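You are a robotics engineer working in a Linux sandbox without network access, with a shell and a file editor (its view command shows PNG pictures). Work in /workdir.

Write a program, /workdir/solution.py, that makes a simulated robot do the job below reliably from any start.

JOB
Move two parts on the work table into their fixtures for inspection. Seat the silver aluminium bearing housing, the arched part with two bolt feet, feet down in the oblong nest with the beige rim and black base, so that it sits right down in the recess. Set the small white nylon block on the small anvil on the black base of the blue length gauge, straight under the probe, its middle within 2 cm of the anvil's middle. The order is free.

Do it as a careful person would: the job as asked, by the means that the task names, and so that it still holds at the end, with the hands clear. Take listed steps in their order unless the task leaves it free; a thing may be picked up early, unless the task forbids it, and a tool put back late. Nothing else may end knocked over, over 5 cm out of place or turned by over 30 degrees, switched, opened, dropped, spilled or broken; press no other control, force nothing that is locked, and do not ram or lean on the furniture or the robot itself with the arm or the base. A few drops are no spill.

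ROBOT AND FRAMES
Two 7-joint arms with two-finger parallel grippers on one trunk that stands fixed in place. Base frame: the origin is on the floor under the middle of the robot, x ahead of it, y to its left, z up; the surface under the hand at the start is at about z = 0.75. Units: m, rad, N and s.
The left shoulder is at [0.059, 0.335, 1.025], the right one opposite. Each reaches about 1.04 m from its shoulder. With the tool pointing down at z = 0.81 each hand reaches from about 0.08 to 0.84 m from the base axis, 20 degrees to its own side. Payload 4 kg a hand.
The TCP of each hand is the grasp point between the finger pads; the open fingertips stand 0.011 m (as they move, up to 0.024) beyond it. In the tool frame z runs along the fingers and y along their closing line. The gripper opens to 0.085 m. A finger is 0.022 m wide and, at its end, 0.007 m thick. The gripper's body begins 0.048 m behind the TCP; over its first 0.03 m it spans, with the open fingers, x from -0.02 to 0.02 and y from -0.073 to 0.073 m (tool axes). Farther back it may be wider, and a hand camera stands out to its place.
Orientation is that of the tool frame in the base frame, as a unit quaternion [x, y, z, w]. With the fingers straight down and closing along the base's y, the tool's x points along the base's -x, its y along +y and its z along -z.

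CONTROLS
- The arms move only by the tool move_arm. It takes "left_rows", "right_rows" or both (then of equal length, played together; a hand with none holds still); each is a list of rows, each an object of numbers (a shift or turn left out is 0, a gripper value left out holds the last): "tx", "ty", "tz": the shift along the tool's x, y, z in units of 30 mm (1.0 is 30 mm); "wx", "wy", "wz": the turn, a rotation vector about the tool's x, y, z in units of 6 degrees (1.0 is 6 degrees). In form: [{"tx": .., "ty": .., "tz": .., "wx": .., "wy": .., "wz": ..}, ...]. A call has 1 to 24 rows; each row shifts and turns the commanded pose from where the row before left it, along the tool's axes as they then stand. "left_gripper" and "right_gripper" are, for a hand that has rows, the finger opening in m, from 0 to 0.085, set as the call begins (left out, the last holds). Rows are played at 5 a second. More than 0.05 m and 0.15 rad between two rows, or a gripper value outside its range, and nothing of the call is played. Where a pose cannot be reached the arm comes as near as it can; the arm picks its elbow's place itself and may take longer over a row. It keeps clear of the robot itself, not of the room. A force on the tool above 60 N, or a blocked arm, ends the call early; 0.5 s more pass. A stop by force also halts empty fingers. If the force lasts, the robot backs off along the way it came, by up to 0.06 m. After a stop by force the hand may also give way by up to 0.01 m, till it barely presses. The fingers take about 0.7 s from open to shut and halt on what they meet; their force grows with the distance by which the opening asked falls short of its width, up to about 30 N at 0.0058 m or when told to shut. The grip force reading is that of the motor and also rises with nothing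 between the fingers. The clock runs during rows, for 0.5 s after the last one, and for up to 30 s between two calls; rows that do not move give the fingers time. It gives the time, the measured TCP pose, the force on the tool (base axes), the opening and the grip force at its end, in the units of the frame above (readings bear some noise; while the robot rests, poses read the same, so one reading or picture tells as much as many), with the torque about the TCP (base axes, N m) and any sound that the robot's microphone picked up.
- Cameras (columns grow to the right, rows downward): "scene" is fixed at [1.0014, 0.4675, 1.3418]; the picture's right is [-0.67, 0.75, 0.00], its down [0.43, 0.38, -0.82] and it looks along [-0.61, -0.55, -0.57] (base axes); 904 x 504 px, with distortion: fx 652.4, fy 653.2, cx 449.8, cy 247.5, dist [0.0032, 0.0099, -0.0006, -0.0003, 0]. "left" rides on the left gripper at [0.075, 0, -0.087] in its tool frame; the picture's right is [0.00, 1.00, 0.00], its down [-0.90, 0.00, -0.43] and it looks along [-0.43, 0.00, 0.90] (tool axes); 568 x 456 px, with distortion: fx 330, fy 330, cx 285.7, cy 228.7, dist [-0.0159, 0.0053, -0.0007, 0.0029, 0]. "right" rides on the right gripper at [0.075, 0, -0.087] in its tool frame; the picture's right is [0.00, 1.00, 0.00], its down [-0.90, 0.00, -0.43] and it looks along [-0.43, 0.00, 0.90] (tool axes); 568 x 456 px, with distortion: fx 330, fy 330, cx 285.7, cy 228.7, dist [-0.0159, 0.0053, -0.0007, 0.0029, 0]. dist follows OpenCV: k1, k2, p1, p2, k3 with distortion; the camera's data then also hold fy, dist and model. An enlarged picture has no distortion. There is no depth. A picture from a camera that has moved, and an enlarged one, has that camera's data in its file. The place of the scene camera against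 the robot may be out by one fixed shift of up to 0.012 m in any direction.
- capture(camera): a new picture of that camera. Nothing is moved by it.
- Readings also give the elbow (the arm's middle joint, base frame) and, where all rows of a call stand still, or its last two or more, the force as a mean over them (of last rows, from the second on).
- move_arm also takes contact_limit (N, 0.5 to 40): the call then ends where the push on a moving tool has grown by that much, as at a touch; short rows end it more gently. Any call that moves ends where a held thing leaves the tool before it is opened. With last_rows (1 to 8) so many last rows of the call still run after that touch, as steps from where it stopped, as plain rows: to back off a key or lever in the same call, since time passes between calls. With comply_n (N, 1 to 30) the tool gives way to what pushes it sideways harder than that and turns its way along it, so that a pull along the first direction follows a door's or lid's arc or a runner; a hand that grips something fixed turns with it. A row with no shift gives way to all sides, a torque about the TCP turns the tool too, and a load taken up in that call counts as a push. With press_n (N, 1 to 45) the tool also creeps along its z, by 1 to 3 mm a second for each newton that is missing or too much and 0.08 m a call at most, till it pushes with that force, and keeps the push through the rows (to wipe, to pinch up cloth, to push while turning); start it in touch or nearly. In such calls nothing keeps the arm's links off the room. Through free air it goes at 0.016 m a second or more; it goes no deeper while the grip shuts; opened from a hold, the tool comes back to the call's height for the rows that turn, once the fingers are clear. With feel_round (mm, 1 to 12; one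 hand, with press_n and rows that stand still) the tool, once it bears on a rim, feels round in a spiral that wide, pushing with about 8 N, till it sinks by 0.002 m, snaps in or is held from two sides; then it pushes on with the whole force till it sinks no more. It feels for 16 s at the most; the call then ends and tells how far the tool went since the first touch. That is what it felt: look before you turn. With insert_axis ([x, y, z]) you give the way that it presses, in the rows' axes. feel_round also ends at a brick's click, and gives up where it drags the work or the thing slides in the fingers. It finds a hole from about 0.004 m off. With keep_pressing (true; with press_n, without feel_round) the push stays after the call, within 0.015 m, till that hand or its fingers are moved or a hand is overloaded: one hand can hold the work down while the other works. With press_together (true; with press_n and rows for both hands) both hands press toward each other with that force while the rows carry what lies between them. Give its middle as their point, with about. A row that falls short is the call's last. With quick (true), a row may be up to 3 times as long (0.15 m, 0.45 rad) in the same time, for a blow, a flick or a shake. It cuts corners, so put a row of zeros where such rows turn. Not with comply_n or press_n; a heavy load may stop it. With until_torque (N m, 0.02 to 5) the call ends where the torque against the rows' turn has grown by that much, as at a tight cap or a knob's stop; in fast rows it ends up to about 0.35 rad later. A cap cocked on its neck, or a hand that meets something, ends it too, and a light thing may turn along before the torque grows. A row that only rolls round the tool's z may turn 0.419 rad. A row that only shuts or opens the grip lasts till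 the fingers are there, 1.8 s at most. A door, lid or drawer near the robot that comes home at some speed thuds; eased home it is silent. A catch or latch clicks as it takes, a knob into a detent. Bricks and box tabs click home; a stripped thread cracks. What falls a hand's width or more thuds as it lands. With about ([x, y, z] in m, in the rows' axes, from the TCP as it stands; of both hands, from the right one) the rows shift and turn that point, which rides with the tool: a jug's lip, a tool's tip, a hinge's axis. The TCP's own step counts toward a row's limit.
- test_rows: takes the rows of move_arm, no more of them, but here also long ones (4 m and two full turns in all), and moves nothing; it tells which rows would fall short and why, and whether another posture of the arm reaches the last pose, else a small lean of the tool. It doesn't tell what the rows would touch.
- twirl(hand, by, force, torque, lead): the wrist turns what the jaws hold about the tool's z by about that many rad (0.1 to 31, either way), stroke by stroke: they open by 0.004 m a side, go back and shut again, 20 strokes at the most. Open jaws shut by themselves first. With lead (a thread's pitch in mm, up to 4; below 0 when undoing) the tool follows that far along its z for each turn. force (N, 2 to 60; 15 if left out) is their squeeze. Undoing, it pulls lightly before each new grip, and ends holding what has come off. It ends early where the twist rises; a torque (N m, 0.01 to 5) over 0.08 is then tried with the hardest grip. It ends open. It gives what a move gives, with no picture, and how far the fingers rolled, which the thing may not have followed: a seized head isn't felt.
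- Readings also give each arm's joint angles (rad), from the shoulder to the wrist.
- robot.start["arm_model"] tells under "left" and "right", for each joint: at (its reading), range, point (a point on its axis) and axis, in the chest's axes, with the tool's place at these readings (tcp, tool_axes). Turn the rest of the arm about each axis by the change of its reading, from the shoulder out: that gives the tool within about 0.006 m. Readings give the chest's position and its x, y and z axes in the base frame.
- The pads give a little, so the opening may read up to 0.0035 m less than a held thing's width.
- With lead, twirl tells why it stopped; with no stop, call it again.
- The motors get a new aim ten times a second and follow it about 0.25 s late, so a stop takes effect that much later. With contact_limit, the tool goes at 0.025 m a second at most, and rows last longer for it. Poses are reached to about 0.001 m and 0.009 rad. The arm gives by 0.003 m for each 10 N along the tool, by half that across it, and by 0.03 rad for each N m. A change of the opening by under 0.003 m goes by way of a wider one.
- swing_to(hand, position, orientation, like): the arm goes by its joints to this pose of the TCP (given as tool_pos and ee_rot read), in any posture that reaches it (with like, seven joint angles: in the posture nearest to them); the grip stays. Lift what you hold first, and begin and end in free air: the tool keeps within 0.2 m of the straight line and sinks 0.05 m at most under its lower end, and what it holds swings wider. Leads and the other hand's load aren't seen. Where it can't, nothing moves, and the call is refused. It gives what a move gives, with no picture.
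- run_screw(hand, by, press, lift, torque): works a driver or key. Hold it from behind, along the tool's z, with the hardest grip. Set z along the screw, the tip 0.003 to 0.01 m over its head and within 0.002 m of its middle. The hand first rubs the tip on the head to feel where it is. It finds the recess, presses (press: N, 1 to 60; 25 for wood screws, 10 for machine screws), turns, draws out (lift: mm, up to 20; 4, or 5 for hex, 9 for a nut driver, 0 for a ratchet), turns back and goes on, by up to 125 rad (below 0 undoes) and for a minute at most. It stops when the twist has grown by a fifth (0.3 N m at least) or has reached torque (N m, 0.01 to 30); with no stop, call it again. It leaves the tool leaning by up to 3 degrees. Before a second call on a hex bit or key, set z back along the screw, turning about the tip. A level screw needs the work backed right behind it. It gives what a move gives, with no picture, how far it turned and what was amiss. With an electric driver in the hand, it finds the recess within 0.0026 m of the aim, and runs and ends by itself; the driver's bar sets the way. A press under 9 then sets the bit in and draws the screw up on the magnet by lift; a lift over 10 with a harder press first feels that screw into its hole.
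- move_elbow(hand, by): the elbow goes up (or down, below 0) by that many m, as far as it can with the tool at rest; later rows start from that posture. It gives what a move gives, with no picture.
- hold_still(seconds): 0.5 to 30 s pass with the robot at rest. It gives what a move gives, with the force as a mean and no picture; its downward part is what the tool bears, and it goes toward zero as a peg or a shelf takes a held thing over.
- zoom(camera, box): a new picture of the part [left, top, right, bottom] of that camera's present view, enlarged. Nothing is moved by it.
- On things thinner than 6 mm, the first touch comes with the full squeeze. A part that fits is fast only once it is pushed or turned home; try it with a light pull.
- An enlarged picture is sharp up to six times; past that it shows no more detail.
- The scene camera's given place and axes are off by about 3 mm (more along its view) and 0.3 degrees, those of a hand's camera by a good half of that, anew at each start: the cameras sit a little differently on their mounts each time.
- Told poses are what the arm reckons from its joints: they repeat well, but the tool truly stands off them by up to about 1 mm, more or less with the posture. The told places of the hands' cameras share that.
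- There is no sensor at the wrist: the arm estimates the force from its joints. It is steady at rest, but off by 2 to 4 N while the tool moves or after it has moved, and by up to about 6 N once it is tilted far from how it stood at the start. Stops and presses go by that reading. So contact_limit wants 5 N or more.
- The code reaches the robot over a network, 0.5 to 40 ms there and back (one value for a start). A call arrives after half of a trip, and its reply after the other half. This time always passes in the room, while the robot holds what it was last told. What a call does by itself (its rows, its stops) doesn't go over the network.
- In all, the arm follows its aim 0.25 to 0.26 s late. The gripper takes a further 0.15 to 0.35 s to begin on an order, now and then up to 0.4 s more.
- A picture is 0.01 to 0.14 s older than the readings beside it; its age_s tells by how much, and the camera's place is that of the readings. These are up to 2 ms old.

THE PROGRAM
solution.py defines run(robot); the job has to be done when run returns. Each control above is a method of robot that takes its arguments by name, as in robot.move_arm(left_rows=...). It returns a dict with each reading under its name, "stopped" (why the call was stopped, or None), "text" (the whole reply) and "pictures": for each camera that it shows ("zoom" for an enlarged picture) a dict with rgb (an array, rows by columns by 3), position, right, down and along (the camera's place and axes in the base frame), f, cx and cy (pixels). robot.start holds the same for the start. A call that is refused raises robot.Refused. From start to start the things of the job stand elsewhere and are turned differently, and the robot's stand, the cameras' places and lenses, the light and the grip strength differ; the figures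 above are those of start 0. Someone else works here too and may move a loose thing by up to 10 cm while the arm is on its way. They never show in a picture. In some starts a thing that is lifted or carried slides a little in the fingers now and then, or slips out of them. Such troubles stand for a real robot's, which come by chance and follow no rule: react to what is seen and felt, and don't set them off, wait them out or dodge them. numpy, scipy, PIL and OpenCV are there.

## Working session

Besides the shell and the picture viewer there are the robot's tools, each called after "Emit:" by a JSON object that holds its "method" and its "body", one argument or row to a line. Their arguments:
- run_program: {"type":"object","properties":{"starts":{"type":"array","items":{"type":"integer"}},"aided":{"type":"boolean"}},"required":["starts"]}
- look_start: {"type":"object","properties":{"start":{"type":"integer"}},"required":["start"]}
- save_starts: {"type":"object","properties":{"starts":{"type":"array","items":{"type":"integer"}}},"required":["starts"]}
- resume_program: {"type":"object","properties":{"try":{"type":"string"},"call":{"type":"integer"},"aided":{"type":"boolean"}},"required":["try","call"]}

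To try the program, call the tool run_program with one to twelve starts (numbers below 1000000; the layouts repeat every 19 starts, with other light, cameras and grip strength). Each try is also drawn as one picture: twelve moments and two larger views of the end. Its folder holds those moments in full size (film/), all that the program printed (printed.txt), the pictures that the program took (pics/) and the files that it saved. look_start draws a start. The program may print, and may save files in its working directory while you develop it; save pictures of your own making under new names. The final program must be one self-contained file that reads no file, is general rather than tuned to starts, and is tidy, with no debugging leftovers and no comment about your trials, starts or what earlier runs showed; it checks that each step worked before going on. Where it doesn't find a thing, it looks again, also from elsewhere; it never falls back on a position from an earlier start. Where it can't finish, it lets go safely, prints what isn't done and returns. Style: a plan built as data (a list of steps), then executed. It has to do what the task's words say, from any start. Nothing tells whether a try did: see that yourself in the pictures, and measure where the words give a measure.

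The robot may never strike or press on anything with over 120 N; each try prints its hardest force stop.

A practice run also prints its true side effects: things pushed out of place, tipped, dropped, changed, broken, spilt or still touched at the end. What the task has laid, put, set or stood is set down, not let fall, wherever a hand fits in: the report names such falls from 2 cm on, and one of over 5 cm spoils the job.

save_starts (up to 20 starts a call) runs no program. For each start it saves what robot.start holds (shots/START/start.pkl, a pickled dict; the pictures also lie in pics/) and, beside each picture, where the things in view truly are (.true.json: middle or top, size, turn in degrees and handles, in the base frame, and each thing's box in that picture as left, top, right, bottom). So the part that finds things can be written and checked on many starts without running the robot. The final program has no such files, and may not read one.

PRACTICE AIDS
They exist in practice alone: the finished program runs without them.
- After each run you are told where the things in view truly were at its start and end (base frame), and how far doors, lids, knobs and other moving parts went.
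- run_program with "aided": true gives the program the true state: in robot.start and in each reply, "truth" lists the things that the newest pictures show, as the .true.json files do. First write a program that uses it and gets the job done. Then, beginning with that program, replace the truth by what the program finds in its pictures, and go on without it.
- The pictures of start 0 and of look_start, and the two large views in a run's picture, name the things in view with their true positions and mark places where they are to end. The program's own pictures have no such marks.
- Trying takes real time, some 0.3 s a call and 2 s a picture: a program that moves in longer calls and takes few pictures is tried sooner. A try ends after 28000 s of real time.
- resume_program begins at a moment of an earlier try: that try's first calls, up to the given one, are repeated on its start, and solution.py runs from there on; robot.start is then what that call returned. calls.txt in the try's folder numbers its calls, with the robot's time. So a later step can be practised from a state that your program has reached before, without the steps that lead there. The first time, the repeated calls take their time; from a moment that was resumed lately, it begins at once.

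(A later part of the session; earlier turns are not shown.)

```bash
cd /workdir; for r in 14 18; do grep -E " X |PRINT|Error" runs/008_start$r/log.txt | cut -c8-190; done
```

```text
X 0 before [-0.5 -0.5 11.2  0.2  0.6] after [-0.2  0.1 -0.5  0.1  0.3]
X A before [ 0.3  0.2 12.1  0.1  0.1] after [1.3 0.9 8.7 0.2 0.7]
X    then [-0.2  0.3 -0.4 -0.1  0.5] 6.2 {'stopped': 'stopped in row 2 (left hand): it sank and bears again, or is held from two sides; the commanded pose is now the measured one', "l
X B before [-0.1  0.1 12.6  0.2  0.1] after [ 0.1  1.   7.1  0.1 -0.2]
X    then [ 0.   0.2 -0.3  0.1  0.2] 4.7 
X 0 before [-0.   0.9 11.1  0.1 -0.1] after [-0.   0.3 -0.4 -0.1  0.4]
X A before [-0.1  0.3 11.9  0.1 -0. ] after [-1.   1.2  7.2  0.2 -0.1]
X    then [ 0.1 -0.1 -0.3 -0.1 -0.2] 3.1 {'stopped': 'stopped in row 2 (left hand): it sank and bears again, or is held from two sides; the commanded pose is now the measured one', "l
X B before [-0.3  1.2 11.9  0.2  0.1] after [-0.3  0.4 -0.   0.   0.4]
X 0 before [-0.7  0.6 11.6  0.4  0.1] after [-0.2  0.1 -0.2 -0.   0.1]
X A before [ 0.1  0.5 12.   0.3  0.3] after [-0.1  0.2 -0.2  0.   0.1]
X B before [-0.8  0.5 10.7  0.3  0.3] after [-1.2  0.1  9.   0.4  0.5]
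X    then [-0.   0.  -0.2  0.1  0.3] 5.2 
X 0 before [-0.3  0.2 13.1  0.3 -0.4] after [-0.   0.4  7.2  0.3 -0.7]
X    then [ 0.  -0.2 -0.1  0.1 -0.1] 3.3 {'stopped': 'stopped in row 2 (left hand): it sank and bears again, or is held from two sides; the commanded pose is now the measured one', "l
X A before [ 0.   0.1 12.9  0.3  0.1] after [ 0.6 -0.5  8.9  0.4  0.3]
X    then [-0.   0.1 -0.2  0.2  0.1] 4.1 {'stopped': 'stopped in row 2 (left hand): it sank and bears again, or is held from two sides; the commanded pose is now the measured one', "l
X B before [ 0.3  0.6 12.6 -0.2  0.2] after [ 0.   0.  -0.3 -0.3  0.2]
X 0 before [ 0.   0.6 11.8  0.5  0.1] after [-0.1  0.1 -0.2 -0.2  0.1]
X A before [ 0.5  1.  12.9  0.5  0.2] after [1.6 0.7 9.4 0.6 0.4]
X    then [ 0.7 -0.2 -0.3  0.1 -0.2] 7.0 {'stopped': 'stopped in row 2 (left hand): it sank and bears again, or is held from two sides; the commanded pose is now the measured one', "l
X B before [ 0.5  0.5 12.5  0.1  0.6] after [-0.6  2.1  8.9  0.1 -0.2]
X    then [ 0.1 -0.1  0.3  0.1 -0. ] 6.4 
X 0 before [-0.4  0.5 12.3  0.2 -0.1] after [ 0.   0.1 -0.1 -0.   0.2]
X A before [-0.6  0.4 11.2  0.3  0.2] after [1.3 1.  9.1 0.1 0.6]
X    then [ 0.1  0.3 -0.2  0.2  0.4] 4.2 {'stopped': 'stopped in row 2 (left hand): it sank and bears again, or is held from two sides; the commanded pose is now the measured one', "l
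X B before [ 0.3  0.1 12.4 -0.1 -0.3] after [-0.5  1.2  8.8 -0.1  0.6]
X    then [ 0.1 -0.8  7.3  0.3  1.1] 4.0 
X 0 before [-0.4  0.5 13.7  0.1 -0.1] after [-0.2  0.  -0.5  0.  -0. ]
X A before [-0.2  0.7 12.4 -0.2  0.2] after [-0.6  0.9  7.4 -0.  -0.2]
X    then [-0.1  0.1 -0.2 -0.1  0. ] 6.9 {'stopped': 'stopped in row 2 (left hand): it sank and bears again, or is held from two sides; the commanded pose is now the measured one', "l
X B before [ 0.1  0.3 11.9 -0.1  0.2] after [ 0.7 -0.1  8.8  0.   0.9]
X    then [ 0.1  0.1 -0.2 -0.2  0.3] 4.7 
X 0 before [-0.3  0.3 12.1  0.4  0.2] after [ 0.   0.3 -0.2  0.3  0.3]
X A before [ 0.3  0.1 11.5 -0.1 -0. ] after [-0.5  0.2 -0.1 -0.   0.2]
X B before [ 0.1  0.1 12.4  0.2  0.4] after [ 0.4  0.2 -0.1  0.1  0.2]
X 0 before [-0.1  0.5 12.4 -0.1  0.3] after [ 0.2  0.2  0.3 -0.2  0.3]
X A before [-0.5  0.5 10.4  0.2  0.7] after [0.7 1.1 9.2 0.1 0.7]
X    then [-0.4  0.3  0.1  0.1  0.4] 5.9 {'stopped': 'stopped in row 2 (left hand): it sank and bears again, or is held from two sides; the commanded pose is now the measured one', "l
X B before [-0.1  0.7 11.6  0.2  0.1] after [ 0.   0.6  4.9 -0.   0.7]
X    then [0.1 0.3 0.2 0.  0.5] 4.6 
X 0 before [ 0.1  0.1 12.3  0.1 -0.2] after [-0.1  0.1 -0.1 -0.1 -0. ]
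X A before [ 0.1 -0.3 10.6  0.2  0.3] after [-0.1  0.5 -0.1 -0.   0.5]
```

```bash
cd /workdir && wc -l src/main.py && sed -n 1,520p src/main.py
```

```text
1060 src/main.py
"""Set the nylon block on the gauge's anvil and seat the bearing housing in its nest.

Things are found by matching the outlines of their shapes to the hand camera's pictures.
A thing's frame is a 4 x 4 matrix with its origin in the middle of the thing's underside.
A hand pose is (x, y, z, azimuth, tilt): the fingers lean from straight down toward the
azimuth by the tilt, with the camera on top, and always close along a level line.
"""
from collections import namedtuple
from dataclasses import dataclass, replace
from functools import lru_cache
from itertools import permutations, product

import cv2
import numpy as np
from scipy.ndimage import map_coordinates
from scipy.spatial.transform import Rotation

DEG = np.pi / 180
AHEAD, LEFT, UP = np.eye(3)
TABLE = 0.75
WORK_AREA = ((0.34, -0.52), (1.12, 0.62))


# ---------------------------------------------------------------- geometry

def wrap(angle, period=2 * np.pi):
    return (angle + period / 2) % period - period / 2


def unit(vectors):
    return vectors / (np.linalg.norm(vectors, axis=-1, keepdims=True) + 1e-12)


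def spin(yaw):
    c, s = np.cos(yaw), np.sin(yaw)
    return np.array([[c, -s, 0], [s, c, 0], [0, 0, 1]])


def heading(yaw):
    return spin(yaw)[:, 0]


def frame_at(origin, axes):
    frame = np.eye(4)
    frame[:3, :3], frame[:3, 3] = axes, origin
    return frame


def carried(frame, points):
    return np.asarray(points) @ frame[:3, :3].T + frame[:3, 3]


def yaw_of(frame):
    return np.arctan2(frame[1, 0] - frame[0, 1], frame[0, 0] + frame[1, 1])


def lean_of(frame):
    return np.arccos(np.clip(frame[2, 2], -1, 1))


def pitch_of(frame, azimuth):
    """How far the frame leans in the way that a hand with this azimuth tilts."""
    return np.arctan2(-frame[:3, 2] @ heading(azimuth), frame[2, 2])


def stood(frame):
    """The frame set upright on the table."""
    return frame_at(np.r_[frame[:2, 3], TABLE], spin(yaw_of(frame)))


def solids(boxes, frame):
    """Boxes, each given by two opposite corners in a frame, as (frame, low corner, high corner)."""
    return [(frame, np.minimum(a, b), np.maximum(a, b)) for a, b in boxes]


def skin(boxes):
    """Points all over the surfaces of the boxes."""
    points = []
    for a, b in boxes:
        grid = np.array(list(product(*[np.linspace(p, q, int(abs(q - p) / 0.012) + 2) for p, q in zip(a, b)])))
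        points.append(grid[(np.isclose(grid, a) | np.isclose(grid, b)).any(1)])
    return np.vstack(points)


def clearance(points, obstacles):
    """Each point's distance from the nearest solid, below 0 inside one."""
    least = np.ones(points.shape[:-1])
    for frame, low, high in obstacles:
        local = (points - frame[:3, 3]) @ frame[:3, :3]
        beyond = np.maximum(low - local, local - high)
        least = np.minimum(least, np.linalg.norm(np.maximum(beyond, 0), axis=-1) + np.minimum(beyond.max(-1), 0))
    return least


# ---------------------------------------------------------------- shapes

# An outline is an array of edge points. Each borders a bright face with the normal "face"; "out" points off that face.
# A flat edge (radius 0) shows while its face is turned up, a rounded one where it is the thing's silhouette.
# A "line" is thin and bright, with dark on both sides.
EDGE = np.dtype([("at", float, 3), ("out", float, 3), ("face", float, 3), ("radius", float), ("line", bool)])


@dataclass(eq=False)
class Shape:
    name: str
    outline: np.ndarray
    boxes: list  # the room that it takes up
    period: float  # the turn after which it looks the same; 0 if it is round
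    shiny: bool = False  # metal may also look darker than what is behind it
    opaque: tuple = ()  # boxes that hide its own edges
    tumbles: tuple = ()  # turns about its x and y (degrees) in which it may lie after a fall
    grip_height: float = 0.0
    grip_widths: tuple = ()  # across its x and y

    def __post_init__(self):
        self.outline = np.array(self.outline, EDGE)
        self.skin = skin(self.boxes)

    def middle(self, frame):
        return carried(frame, UP * self.grip_height)

    def bottom(self, frame):
        return carried(frame, self.skin)[:, 2].min()


def straight(middle, half_length, out, face=UP, radius=0.0):
    count = max(1, round(half_length / 0.0015))
    return [(middle + np.cross(out, face) * half_length * ((2 * i + 1) / count - 1), out, face, radius, False)
            for i in range(count)]


def circle(middle, radius, face=UP, hole=False, line=False):
    angles = np.linspace(0, 2 * np.pi, max(12, round(2 * np.pi * radius / 0.003)), endpoint=False)
    spokes = Rotation.from_rotvec(np.outer(angles, face)).apply(AHEAD)
    return [(middle + radius * spoke, -spoke if hole else spoke, face, 0.0, line) for spoke in spokes]


def rounded_box(height, half, radius, hole=False):
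    """The edges of a box whose middle is at that height, or those of an upright hole of its size."""
    sense = np.array([-1, -1, 1]) if hole else np.ones(3)
    core, edges = half - radius * sense, []
    for (i, j, k), a, b in product(permutations(range(3)), (1, -1), (1, -1)):
        face, out = a * np.eye(3)[i], b * np.eye(3)[j]
        if not (hole and k == 2):
            edges += straight(UP * height + core * (face + out), core[k], out * sense, face * sense, radius)
    return edges


def block_outline():
    half, radius = np.array([0.017, 0.021, 0.008]), 0.0055
    edges = rounded_box(half[2], half, radius)
    for angle, flat in product(np.arange(9, 360, 18) * DEG, (UP, -UP)):
        corner = UP * half[2] + (half - radius) * np.sign(heading(angle) + flat)
        edges += [(corner, heading(angle), flat, radius, False), (corner, flat, heading(angle), radius, False)]
    return edges


def housing_outline():
    edges = []
    for s in (1, -1):
        flank, y = s * LEFT, s * 0.0179
        edges += straight((s * 0.0449, 0, 0.011), 0.017, s * AHEAD) + circle((s * 0.035, 0, 0.011), 0.0033, hole=True)
        edges += straight((0, s * 0.0178, 0.0498), 0.014, flank)
        edges += straight((0, y, 0), 0.044, -UP, flank) + straight((0, y, 0.05), 0.012, UP, flank)
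        edges += circle((0, y, 0.028), 0.01, flank, hole=True)
        for end in (1, -1):
            edges += straight((end * 0.035, y, 0.011), 0.009, flank)
            edges += straight((end * 0.035, y, 0.011), 0.009, UP, flank)
            edges += straight((end * 0.025, y, 0.025), 0.012, end * AHEAD, flank)
    return edges


def gauge_outline():
    """The ring round the anvil, which is the gauge's origin, the white button and the display's window."""
    edges = circle((0, 0, ANVIL_HEIGHT), 0.0217, line=True) + circle((-0.094, -0.035, 0.03), 0.012)
    for s in (1, -1):
        edges += straight((-0.094 + s * 0.014, 0.0225, 0.022), 0.0315, s * AHEAD)
        edges += straight((-0.094, 0.0225 + s * 0.0315, 0.022), 0.014, s * LEFT)
    return edges


SEAT_HEIGHT, RIM_HEIGHT, ANVIL_HEIGHT = 0.012, 0.022, 0.035
HOUSING = Shape("bearing housing", housing_outline(),
                [((-0.045, -0.018, 0), (0.045, 0.018, 0.011)), ((-0.025, -0.018, 0), (0.025, 0.018, 0.05))], np.pi,
                shiny=True, opaque=(((-0.026, -0.0176, 0.038), (0.026, 0.0176, 0.044)),
                                    ((-0.025, -0.0176, 0), (0.025, 0.0176, 0.048))),
                tumbles=((25, 0), (65, 0), (90, 0)), grip_height=0.036, grip_widths=(0.05, 0.036))
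BLOCK = Shape("nylon block", block_outline(),
              [((-0.017, -0.021, 0), (0.017, 0.021, 0.016))], np.pi,
              tumbles=((40, 0), (0, 40), (80, 0), (0, 80)), grip_height=0.008, grip_widths=(0.034, 0.042))
NEST = Shape("nest", rounded_box(0.017, (0.06, 0.033, 0.005), 0.0015)
             + rounded_box(0.017, (0.0457, 0.0187, 0.005), 0.0015, hole=True),
             [((-0.07, -0.04, 0), (0.07, 0.04, 0.014)), ((-0.06, -0.033, 0), (0.06, 0.033, RIM_HEIGHT))], np.pi)
GAUGE = Shape("length gauge", gauge_outline(),
              [((-0.055, -0.07, 0), (0.13, 0.07, ANVIL_HEIGHT)),  # base
               ((-0.124, -0.062, 0), (-0.055, 0.062, 0.031)),  # display and button
               ((0.085, -0.015, 0), (0.13, 0.015, 0.335)),  # column
               ((0, -0.025, 0.235), (0.125, 0.025, 0.32)),  # boom
               ((-0.017, -0.02, 0.175), (0.017, 0.02, 0.34)),  # head
               ((-0.004, -0.004, 0.143), (0.004, 0.004, 0.175))],  # probe
              2 * np.pi)
SPIGOT = Shape("spigot", circle((0, 0, 0.03), 0.014) + circle((0, 0, 0.007), 0.02),
               [((-0.02, -0.02, 0), (0.02, 0.02, 0.009)), ((-0.014, -0.014, 0), (0.014, 0.014, 0.03))], 0,
               shiny=True, opaque=(((-0.0135, -0.0135, 0), (0.0135, 0.0135, 0.029)),))


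# ---------------------------------------------------------------- vision

class View:
    """A picture with its camera, and which of its pixels are not covered by known solids."""

    def __init__(self, picture):
        self.grey = cv2.GaussianBlur((picture["rgb"] @ (0.5, 0.35, 0.15)).astype(np.float32), (0, 0), 0.6)
        self.origin = np.array(picture["position"], float)
        self.axes = np.column_stack([picture[key] for key in ("right", "down", "along")])
        self.focal = np.array([picture["f"], picture.get("fy", picture["f"])])
        self.centre = np.array([picture["cx"], picture["cy"]])
        self.lens = picture.get("dist", np.zeros(5))
        self.open = np.pad(np.ones(np.subtract(self.grey.shape, 6), np.uint8), 3)

    def cover(self, blinds, margin=0.0015):
        for frame, low, high in blinds:
            corners = self.project(carried(frame, list(product(*zip(low - margin, high + margin)))))
            cv2.fillConvexPoly(self.open, cv2.convexHull(corners.round().astype(np.int32)), 0)

    def project(self, points):
        local = (points - self.origin) @ self.axes
        flat = local[..., :2] / np.maximum(local[..., 2:], 0.005)
        x, y = np.moveaxis(np.clip(flat, -1.2, 1.2), -1, 0)
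        k1, k2, p1, p2, k3 = self.lens
        r2 = x * x + y * y
        radial = r2 * (k1 + r2 * (k2 + r2 * k3))
        bend = np.stack([x * radial + 2 * p1 * x * y + p2 * (r2 + 2 * x * x),
                         y * radial + 2 * p2 * x * y + p1 * (r2 + 2 * y * y)], -1)
        return (flat + bend) * self.focal + self.centre

    def shows(self, pixels):
        return map_coordinates(self.open, (pixels[..., 1], pixels[..., 0]), order=0) > 0

    def brightness(self, pixels):
        return map_coordinates(self.grey, (pixels[..., 1], pixels[..., 0]), order=1, mode="nearest")


Fit = namedtuple("Fit", "match frame")


def outline_from(eye, thing, frame):
    """The outline that shows from the point eye: its points, the directions across it, and which points are lines."""
    edges = thing.outline
    sight = unit((eye - frame[:3, 3]) @ frame[:3, :3] - edges["at"])
    facing, outward = (sight * edges["face"]).sum(1), (sight * edges["out"]).sum(1)
    across = unit(edges["out"] * facing[:, None] - edges["face"] * outward[:, None])
    points = edges["at"] + across * edges["radius"][:, None]
    keep = np.where(edges["radius"] > 0, (facing > 0) & (outward <= 0),
                    (facing > 0.2) & (edges["face"] @ frame[2, :3] > 0.6))
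    for low, high in thing.opaque:
        enters, leaves = np.sort([(low - points) / (sight + 1e-12), (high - points) / (sight + 1e-12)], axis=0)
        keep &= leaves.min(1) < np.maximum(enters.max(1), 0)
    return carried(frame, points[keep]), across[keep] @ frame[:3, :3].T, edges["line"][keep]


def measure_edges(thing, frame, view, reach):
    """Look across each edge point, up to reach (m), for the edge in the picture.

    Gives, per point: how the edge moves with the frame, how far off it was found (m), its contrast, a pixel's size.
    """
    outline = outline_from(view.origin, thing, frame)
    shown = view.shows(view.project(outline[0]))
    points, across, line = (column[shown] for column in outline)
    along = np.cross(across, unit(points - view.origin))
    pixels = view.project(points)
    normal = unit(view.project(points + 1e-4 * along) - pixels)[:, ::-1] * (1, -1)
    scale = ((view.project(points + 1e-4 * across) - pixels) * normal).sum(1) / 1e-4
    normal, size = normal * np.sign(scale)[:, None], 1 / np.abs(scale)
    span = np.maximum(reach / size, 2)[:, None]
    steps = np.arange(-np.ceil(span.max(initial=0)) - 2, np.ceil(span.max(initial=0)) + 2.1, 0.5)
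    spots = pixels[:, None] + steps[:, None] * normal[:, None]
    profile = np.mean([view.brightness(spots + k * (normal[:, ::-1] * (1, -1))[:, None]) for k in (-1, 0, 1)], 0)
    fall = np.where(line[:, None], 2 * profile[:, 3:-3] - profile[:, :-6] - profile[:, 6:],
                    profile[:, 1:-5] - profile[:, 5:-1])
    if thing.shiny:
        fall = np.maximum(fall, -0.5 * fall)
    left, peak, right, steps = fall[:, :-2], fall[:, 1:-1], fall[:, 2:], steps[4:-4]
    contrast = peak / (profile[:, 4:-4] + 15)
    merit = contrast * (peak >= left) * (peak > right) * np.maximum(1 - 0.7 * (steps / span) ** 2, 0)
    best = np.arange(len(points)), merit.argmax(1)
    fine = np.clip(0.25 * (right - left) / np.maximum(2 * peak - left - right, 1e-6), -0.25, 0.25)[best]
    motion = np.hstack([across, np.cross(points - frame[:3, 3], across)])
    return motion, (steps[best[1]] + fine) * size, contrast[best] * (merit[best] > 0), size


def fit(thing, start, views, freedom, reach=0.006, yaw=0.0):
    """Fit the outline to the views, beginning at the frame start.

    freedom tells how far the frame is expected to shift along and turn about the base's axes, spun by yaw.
    The match is the share of the visible outline that lies on an edge.
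    """
    axes = np.kron(np.eye(2), spin(yaw))
    stiffness = axes @ np.diag(np.asarray(freedom) ** -2.0) @ axes.T
    frame, change = start, np.zeros(6)
    for reach in np.geomspace(reach, 0.0008, 7):
        motion, miss, contrast, size = map(np.concatenate, zip(*[measure_edges(thing, frame, v, reach) for v in views]))
        noise, step = size + 0.0002, np.zeros(6)
        for _ in range(3):
            weight = np.clip(contrast / 0.2, 0, 1) ** 2 / noise ** 2
            weight /= 1 + ((miss - motion @ step) / np.maximum(reach / 3, 0.6 * noise)) ** 2
            step = np.linalg.solve(motion.T * weight @ motion + stiffness, motion.T * weight @ miss - stiffness @ change)
        change += step
        frame = frame_at(start[:3, 3] + change[:3], Rotation.from_rotvec(change[3:]).as_matrix() @ start[:3, :3])
    hits = np.clip((contrast - 0.04) / 0.08, 0, 1) * (np.abs(miss - motion @ step) < noise + 0.0003)
    return Fit(hits.sum() / max(len(hits) + 3, 30), frame)


CELL = 0.002


def level_grid(area, height):
    x, y = np.meshgrid(*[np.arange(a, b, CELL) for a, b in zip(*area)], indexing="ij")
    return np.stack([x, y, np.full_like(x, height)], -1)


def level_picture(view, area, height):
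    """The view laid onto a level plane over the area: its log brightness, and where that is valid."""
    pixels = view.project(level_grid(area, height))
    return np.log(view.brightness(pixels) + 15), view.shows(pixels)


def edge_field(views, area, height):
    """The direction from bright to dark on a level plane, as the mean of the views: sharp for edges in that plane."""
    total, count = 0, 0
    for view in views:
        light, valid = level_picture(view, area, height)
        fall = -np.dstack(np.gradient(cv2.GaussianBlur(light, (0, 0), 0.8)))
        total = total + fall / (np.linalg.norm(fall, axis=2, keepdims=True) + 0.06) * valid[..., None]
        count = count + valid[..., None]
    return (total / (count + 0.3)).astype(np.float32)


def sweep(thing, views, area, count, floor=TABLE, tumble=(0, 0)):
    """The likeliest frames of a thing that rests at the height floor somewhere in the area, best first."""
    rest = frame_at(0, Rotation.from_euler("xy", tumble, degrees=True).as_matrix())
    rest[2, 3] = floor - thing.bottom(rest)
    points, across, line = outline_from(100 * UP, thing, rest)
    middle = points[~line].mean(0) * (1, 1, 0)
    points, across = points[~line] - middle, across[~line]
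    heights = (points[:, 2] / 0.004).round() * 0.004
    fields = {height: edge_field(views, area, height) for height in set(heights)}
    radius = int(np.linalg.norm(points[:, :2], axis=1).max() / CELL) + 1
    yaws = np.arange(0, 2 * np.pi if any(tumble) else max(thing.period, DEG), 6 * DEG)
    scores = []
    for yaw in yaws:
        rows, columns = (points @ spin(yaw)[:2].T / CELL).round().astype(int).T + radius
        score = 0
        for (height, field), k in product(fields.items(), (0, 1)):
            pattern = np.zeros((2 * radius + 1, 2 * radius + 1), np.float32)
            np.add.at(pattern, (rows, columns), across @ spin(yaw)[k] * (heights == height))
            score += cv2.filter2D(field[..., k], -1, pattern, borderType=cv2.BORDER_CONSTANT)
        scores.append(score)
    best, turn, frames = np.max(scores, 0), np.argmax(scores, 0), []
    for _ in range(count):
        i, j = np.unravel_index(best.argmax(), best.shape)
        axes = spin(yaws[turn[i, j]])
        frames.append(frame_at(np.r_[area[0], 0] + (i * CELL, j * CELL, 0) - axes @ middle, axes) @ rest)
        best[max(i - 5, 0):i + 6, max(j - 5, 0):j + 6] = -np.inf
    return frames


# How far a fit may shift along x, y, z and turn about them.
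STANDING = (0.02, 0.02, 0.002, 0.05 * DEG, 0.05 * DEG, 20 * DEG)
LYING_ANYHOW = (0.02, 0.02, 0.01, 10 * DEG, 10 * DEG, 20 * DEG)
STILL_HELD = (0.003, 0.003, 0.002, 0.5 * DEG, 1 * DEG, 2 * DEG)
SLID = (0.01, 0.003, 0.01, 3 * DEG, 8 * DEG, 2 * DEG)
NEARLY_KNOWN = (0.003, 0.003, 0.001, 0.1 * DEG, 0.1 * DEG, 2 * DEG)
GOOD_MATCH, FAIR_MATCH, FAINT_MATCH = 0.86, 0.72, 0.5


def best_fit(fits):
    return max(fits, key=lambda found: found.match, default=Fit(0.0, None))


def find_large_clutter(views, known):
    """Big bright things, such as the pallet and the control panel, as solids. Unlike glare, they have sharp borders."""
    light, valid = map(np.array, zip(*[level_picture(view, WORK_AREA, TABLE + 0.025) for view in views]))
    darkest = np.where(valid, light, light.max()).min(0)
    sharp = cv2.morphologyEx(darkest, cv2.MORPH_GRADIENT, np.ones((7, 7))) > 0.3
    inside = cv2.erode(valid.any(0).astype(np.uint8), np.ones((7, 7)), borderValue=0) > 0
    bright = inside & (darkest > np.median(light[valid]) + 0.5) & (clearance(level_grid(WORK_AREA, TABLE), known) > 0.005)
    bright = cv2.morphologyEx(bright.astype(np.uint8), cv2.MORPH_OPEN, np.ones((3, 3)))
    found = []
    for contour in cv2.findContours(bright.T.copy(), cv2.RETR_EXTERNAL, cv2.CHAIN_APPROX_NONE)[0]:
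        border = tuple(contour[:, 0].T)
        if cv2.contourArea(contour) * CELL ** 2 > 0.006 and (sharp & inside)[border].sum() > 0.75 * inside[border].sum():
            middle, size, angle = cv2.minAreaRect(contour)
            x, y = np.multiply(size, CELL / 2) + 0.003
            frame = frame_at(np.r_[np.multiply(middle, CELL) + WORK_AREA[0], TABLE], spin(angle * DEG))
            found += solids([((-x, -y, 0), (x, y, 0.027)), ((0.03 - x, 0.03 - y, 0), (x - 0.03, y - 0.03, 0.055))], frame)
    return found


def find_spigots(views, known):
    found = []
    for start in sweep(SPIGOT, views, WORK_AREA, 120):
        if clearance(start[:3, 3], known + found) > 0.012:
            match, frame = fit(SPIGOT, start, views, STANDING, reach=0.003)
            if match > FAINT_MATCH:
                found += solids(SPIGOT.boxes, stood(frame))
    return found


def find_part(part, views, area, others, expected=None):
    """The frame of a loose part, however it lies on the table or on other things; None if it isn't seen."""
    def possible(frame):
        points = carried(frame, part.skin)
        height, gap = points[:, 2].min() - TABLE, clearance(points, others).min()
        return height > -0.006 and min(height, gap) < 0.008 and clearance(part.middle(frame), others) > -0.004

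    def rounds():
        if expected is not None:
            yield [expected]
        for rise in (0, SEAT_HEIGHT, RIM_HEIGHT, ANVIL_HEIGHT):
            yield sweep(part, views, area, 5, TABLE + rise)
        for tumble in part.tumbles:
            yield sweep(part, views, area, 5, tumble=tumble)

    best = Fit(0.0, None)
    for starts in rounds():
        fits = [fit(part, start, views, LYING_ANYHOW) for start in starts]
        best = best_fit([best] + [found for found in fits if possible(found.frame)])
        if best.match > GOOD_MATCH:
            break
    if best.match < FAIR_MATCH:
        return None
    on_table = lean_of(best.frame) < 6 * DEG and best.frame[2, 3] < TABLE + 0.003
    return stood(best.frame) if on_table else best.frame


# ---------------------------------------------------------------- arms

WIDE = 0.085
READY_POSE = np.array([0.55, 0.1, 1.1, -20 * DEG, 30 * DEG])  # of the left hand; the right one's is mirrored
READY_JOINTS = np.array([0.4, 0.2, 0, 1.6, 0, 0.8, 0])
PARKED_PLACE = np.array([0.33, 0.45, 1.08])


class Setback(Exception):
    """A step did not work out."""


def tool_frame(pose):
    ahead, c, s = heading(pose[3]), np.cos(pose[4]), np.sin(pose[4])
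    return frame_at(pose[:3], np.column_stack([ahead * c + UP * s, np.cross(ahead, UP), ahead * s - UP * c]))


def shifted(pose, shift):
    return np.r_[pose[:3] + shift, pose[3:]]


def between(poses, step, turn):
    """The poses along a path after its first, at most step (m) and turn (rad) apart."""
    path = []
    for a, b in zip(poses, poses[1:]):
        count = int(max(np.linalg.norm((b - a)[:3]) / step, np.linalg.norm((b - a)[3:]) / turn)) + 1
        path += list(np.linspace(a, b, count + 1)[1:])
    return path


def gripper_boxes(opening):
    """The gripper's body, fingers and links in the tool frame."""
    half = opening / 2
    tip = np.sqrt(0.057 ** 2 - (half - 0.005) ** 2) - 0.0325
    boxes = [((-0.02, -0.075, -0.1), (0.02, 0.075, -0.05))]
    for s in (1, -1):
        boxes += [((-0.011, s * half, tip - 0.02), (0.011, s * (half + 0.01), tip)),
                  ((-0.011, s * half, tip - 0.04), (0.011, s * (half + 0.015), tip - 0.02)),
                  ((-0.019, s * half, -0.05), (0.019, s * (half + 0.034), tip - 0.04))]
    return boxes


@lru_cache
def hand_skin(opening):
    camera = [((0.064, -0.022, -0.115), (0.087, 0.022, -0.09)), ((0.08, -0.022, -0.105), (0.097, 0.022, -0.086))]
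    body = [((-0.054, -0.018, -0.12), (-0.03, 0.018, -0.084)), ((0.04, -0.046, -0.168), (0.076, 0.046, -0.14))]
    wrist = [radius * heading(angle) + z * UP for angle in np.arange(12) * 30 * DEG
             for z in np.arange(-0.36, -0.09, 0.02) for radius in [0.04 if z > -0.25 else 0.053]]
    return np.vstack([skin(gripper_boxes(opening) + camera + body), wrist])


class Arm:
    def __init__(self, robot, side):
        self.robot, self.side, self.reply = robot, side, robot.start
        model = robot.start["arm_model"][side]
        self.shoulder = np.add(robot.start["chest position"], model["point"][1])
        self.mirror = 1 if side == "left" else -1
        # The azimuth is counted on through whole turns, so that the last joint unwinds the way it is wound.
        self.azimuth = np.pi * np.sign(model["at"][6] * model["axis"][6][2])

    def read(self, name):
        return np.array(self.reply[f"{self.side}_{name}"])

    @property
    def frame(self):
        return frame_at(self.read("tool_pos"), Rotation.from_quat(self.read("ee_rot")).as_matrix())

    @property
    def pose(self):
        frame = self.frame
        azimuth = self.azimuth + wrap(np.arctan2(frame[0, 1], -frame[1, 1]) - self.azimuth)
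        return np.r_[frame[:3, 3], azimuth, np.arctan2(frame[2, 0], -frame[2, 2])]

    @property
    def opening(self):
        return min(round(float(self.read("opening")), 3), WIDE)

    def bearing(self, point):
        return np.arctan2(point[1] - self.shoulder[1], point[0] - self.shoulder[0])

    def spans(self, pose):
        """Whether the arm is long enough for the pose, and its wrist not turned too far aside."""
        wrist = carried(tool_frame(pose), -0.3095 * UP)
        return np.linalg.norm(wrist - self.shoulder) < 0.722 and abs(pose[3] - self.bearing(pose)) < 110 * DEG
```

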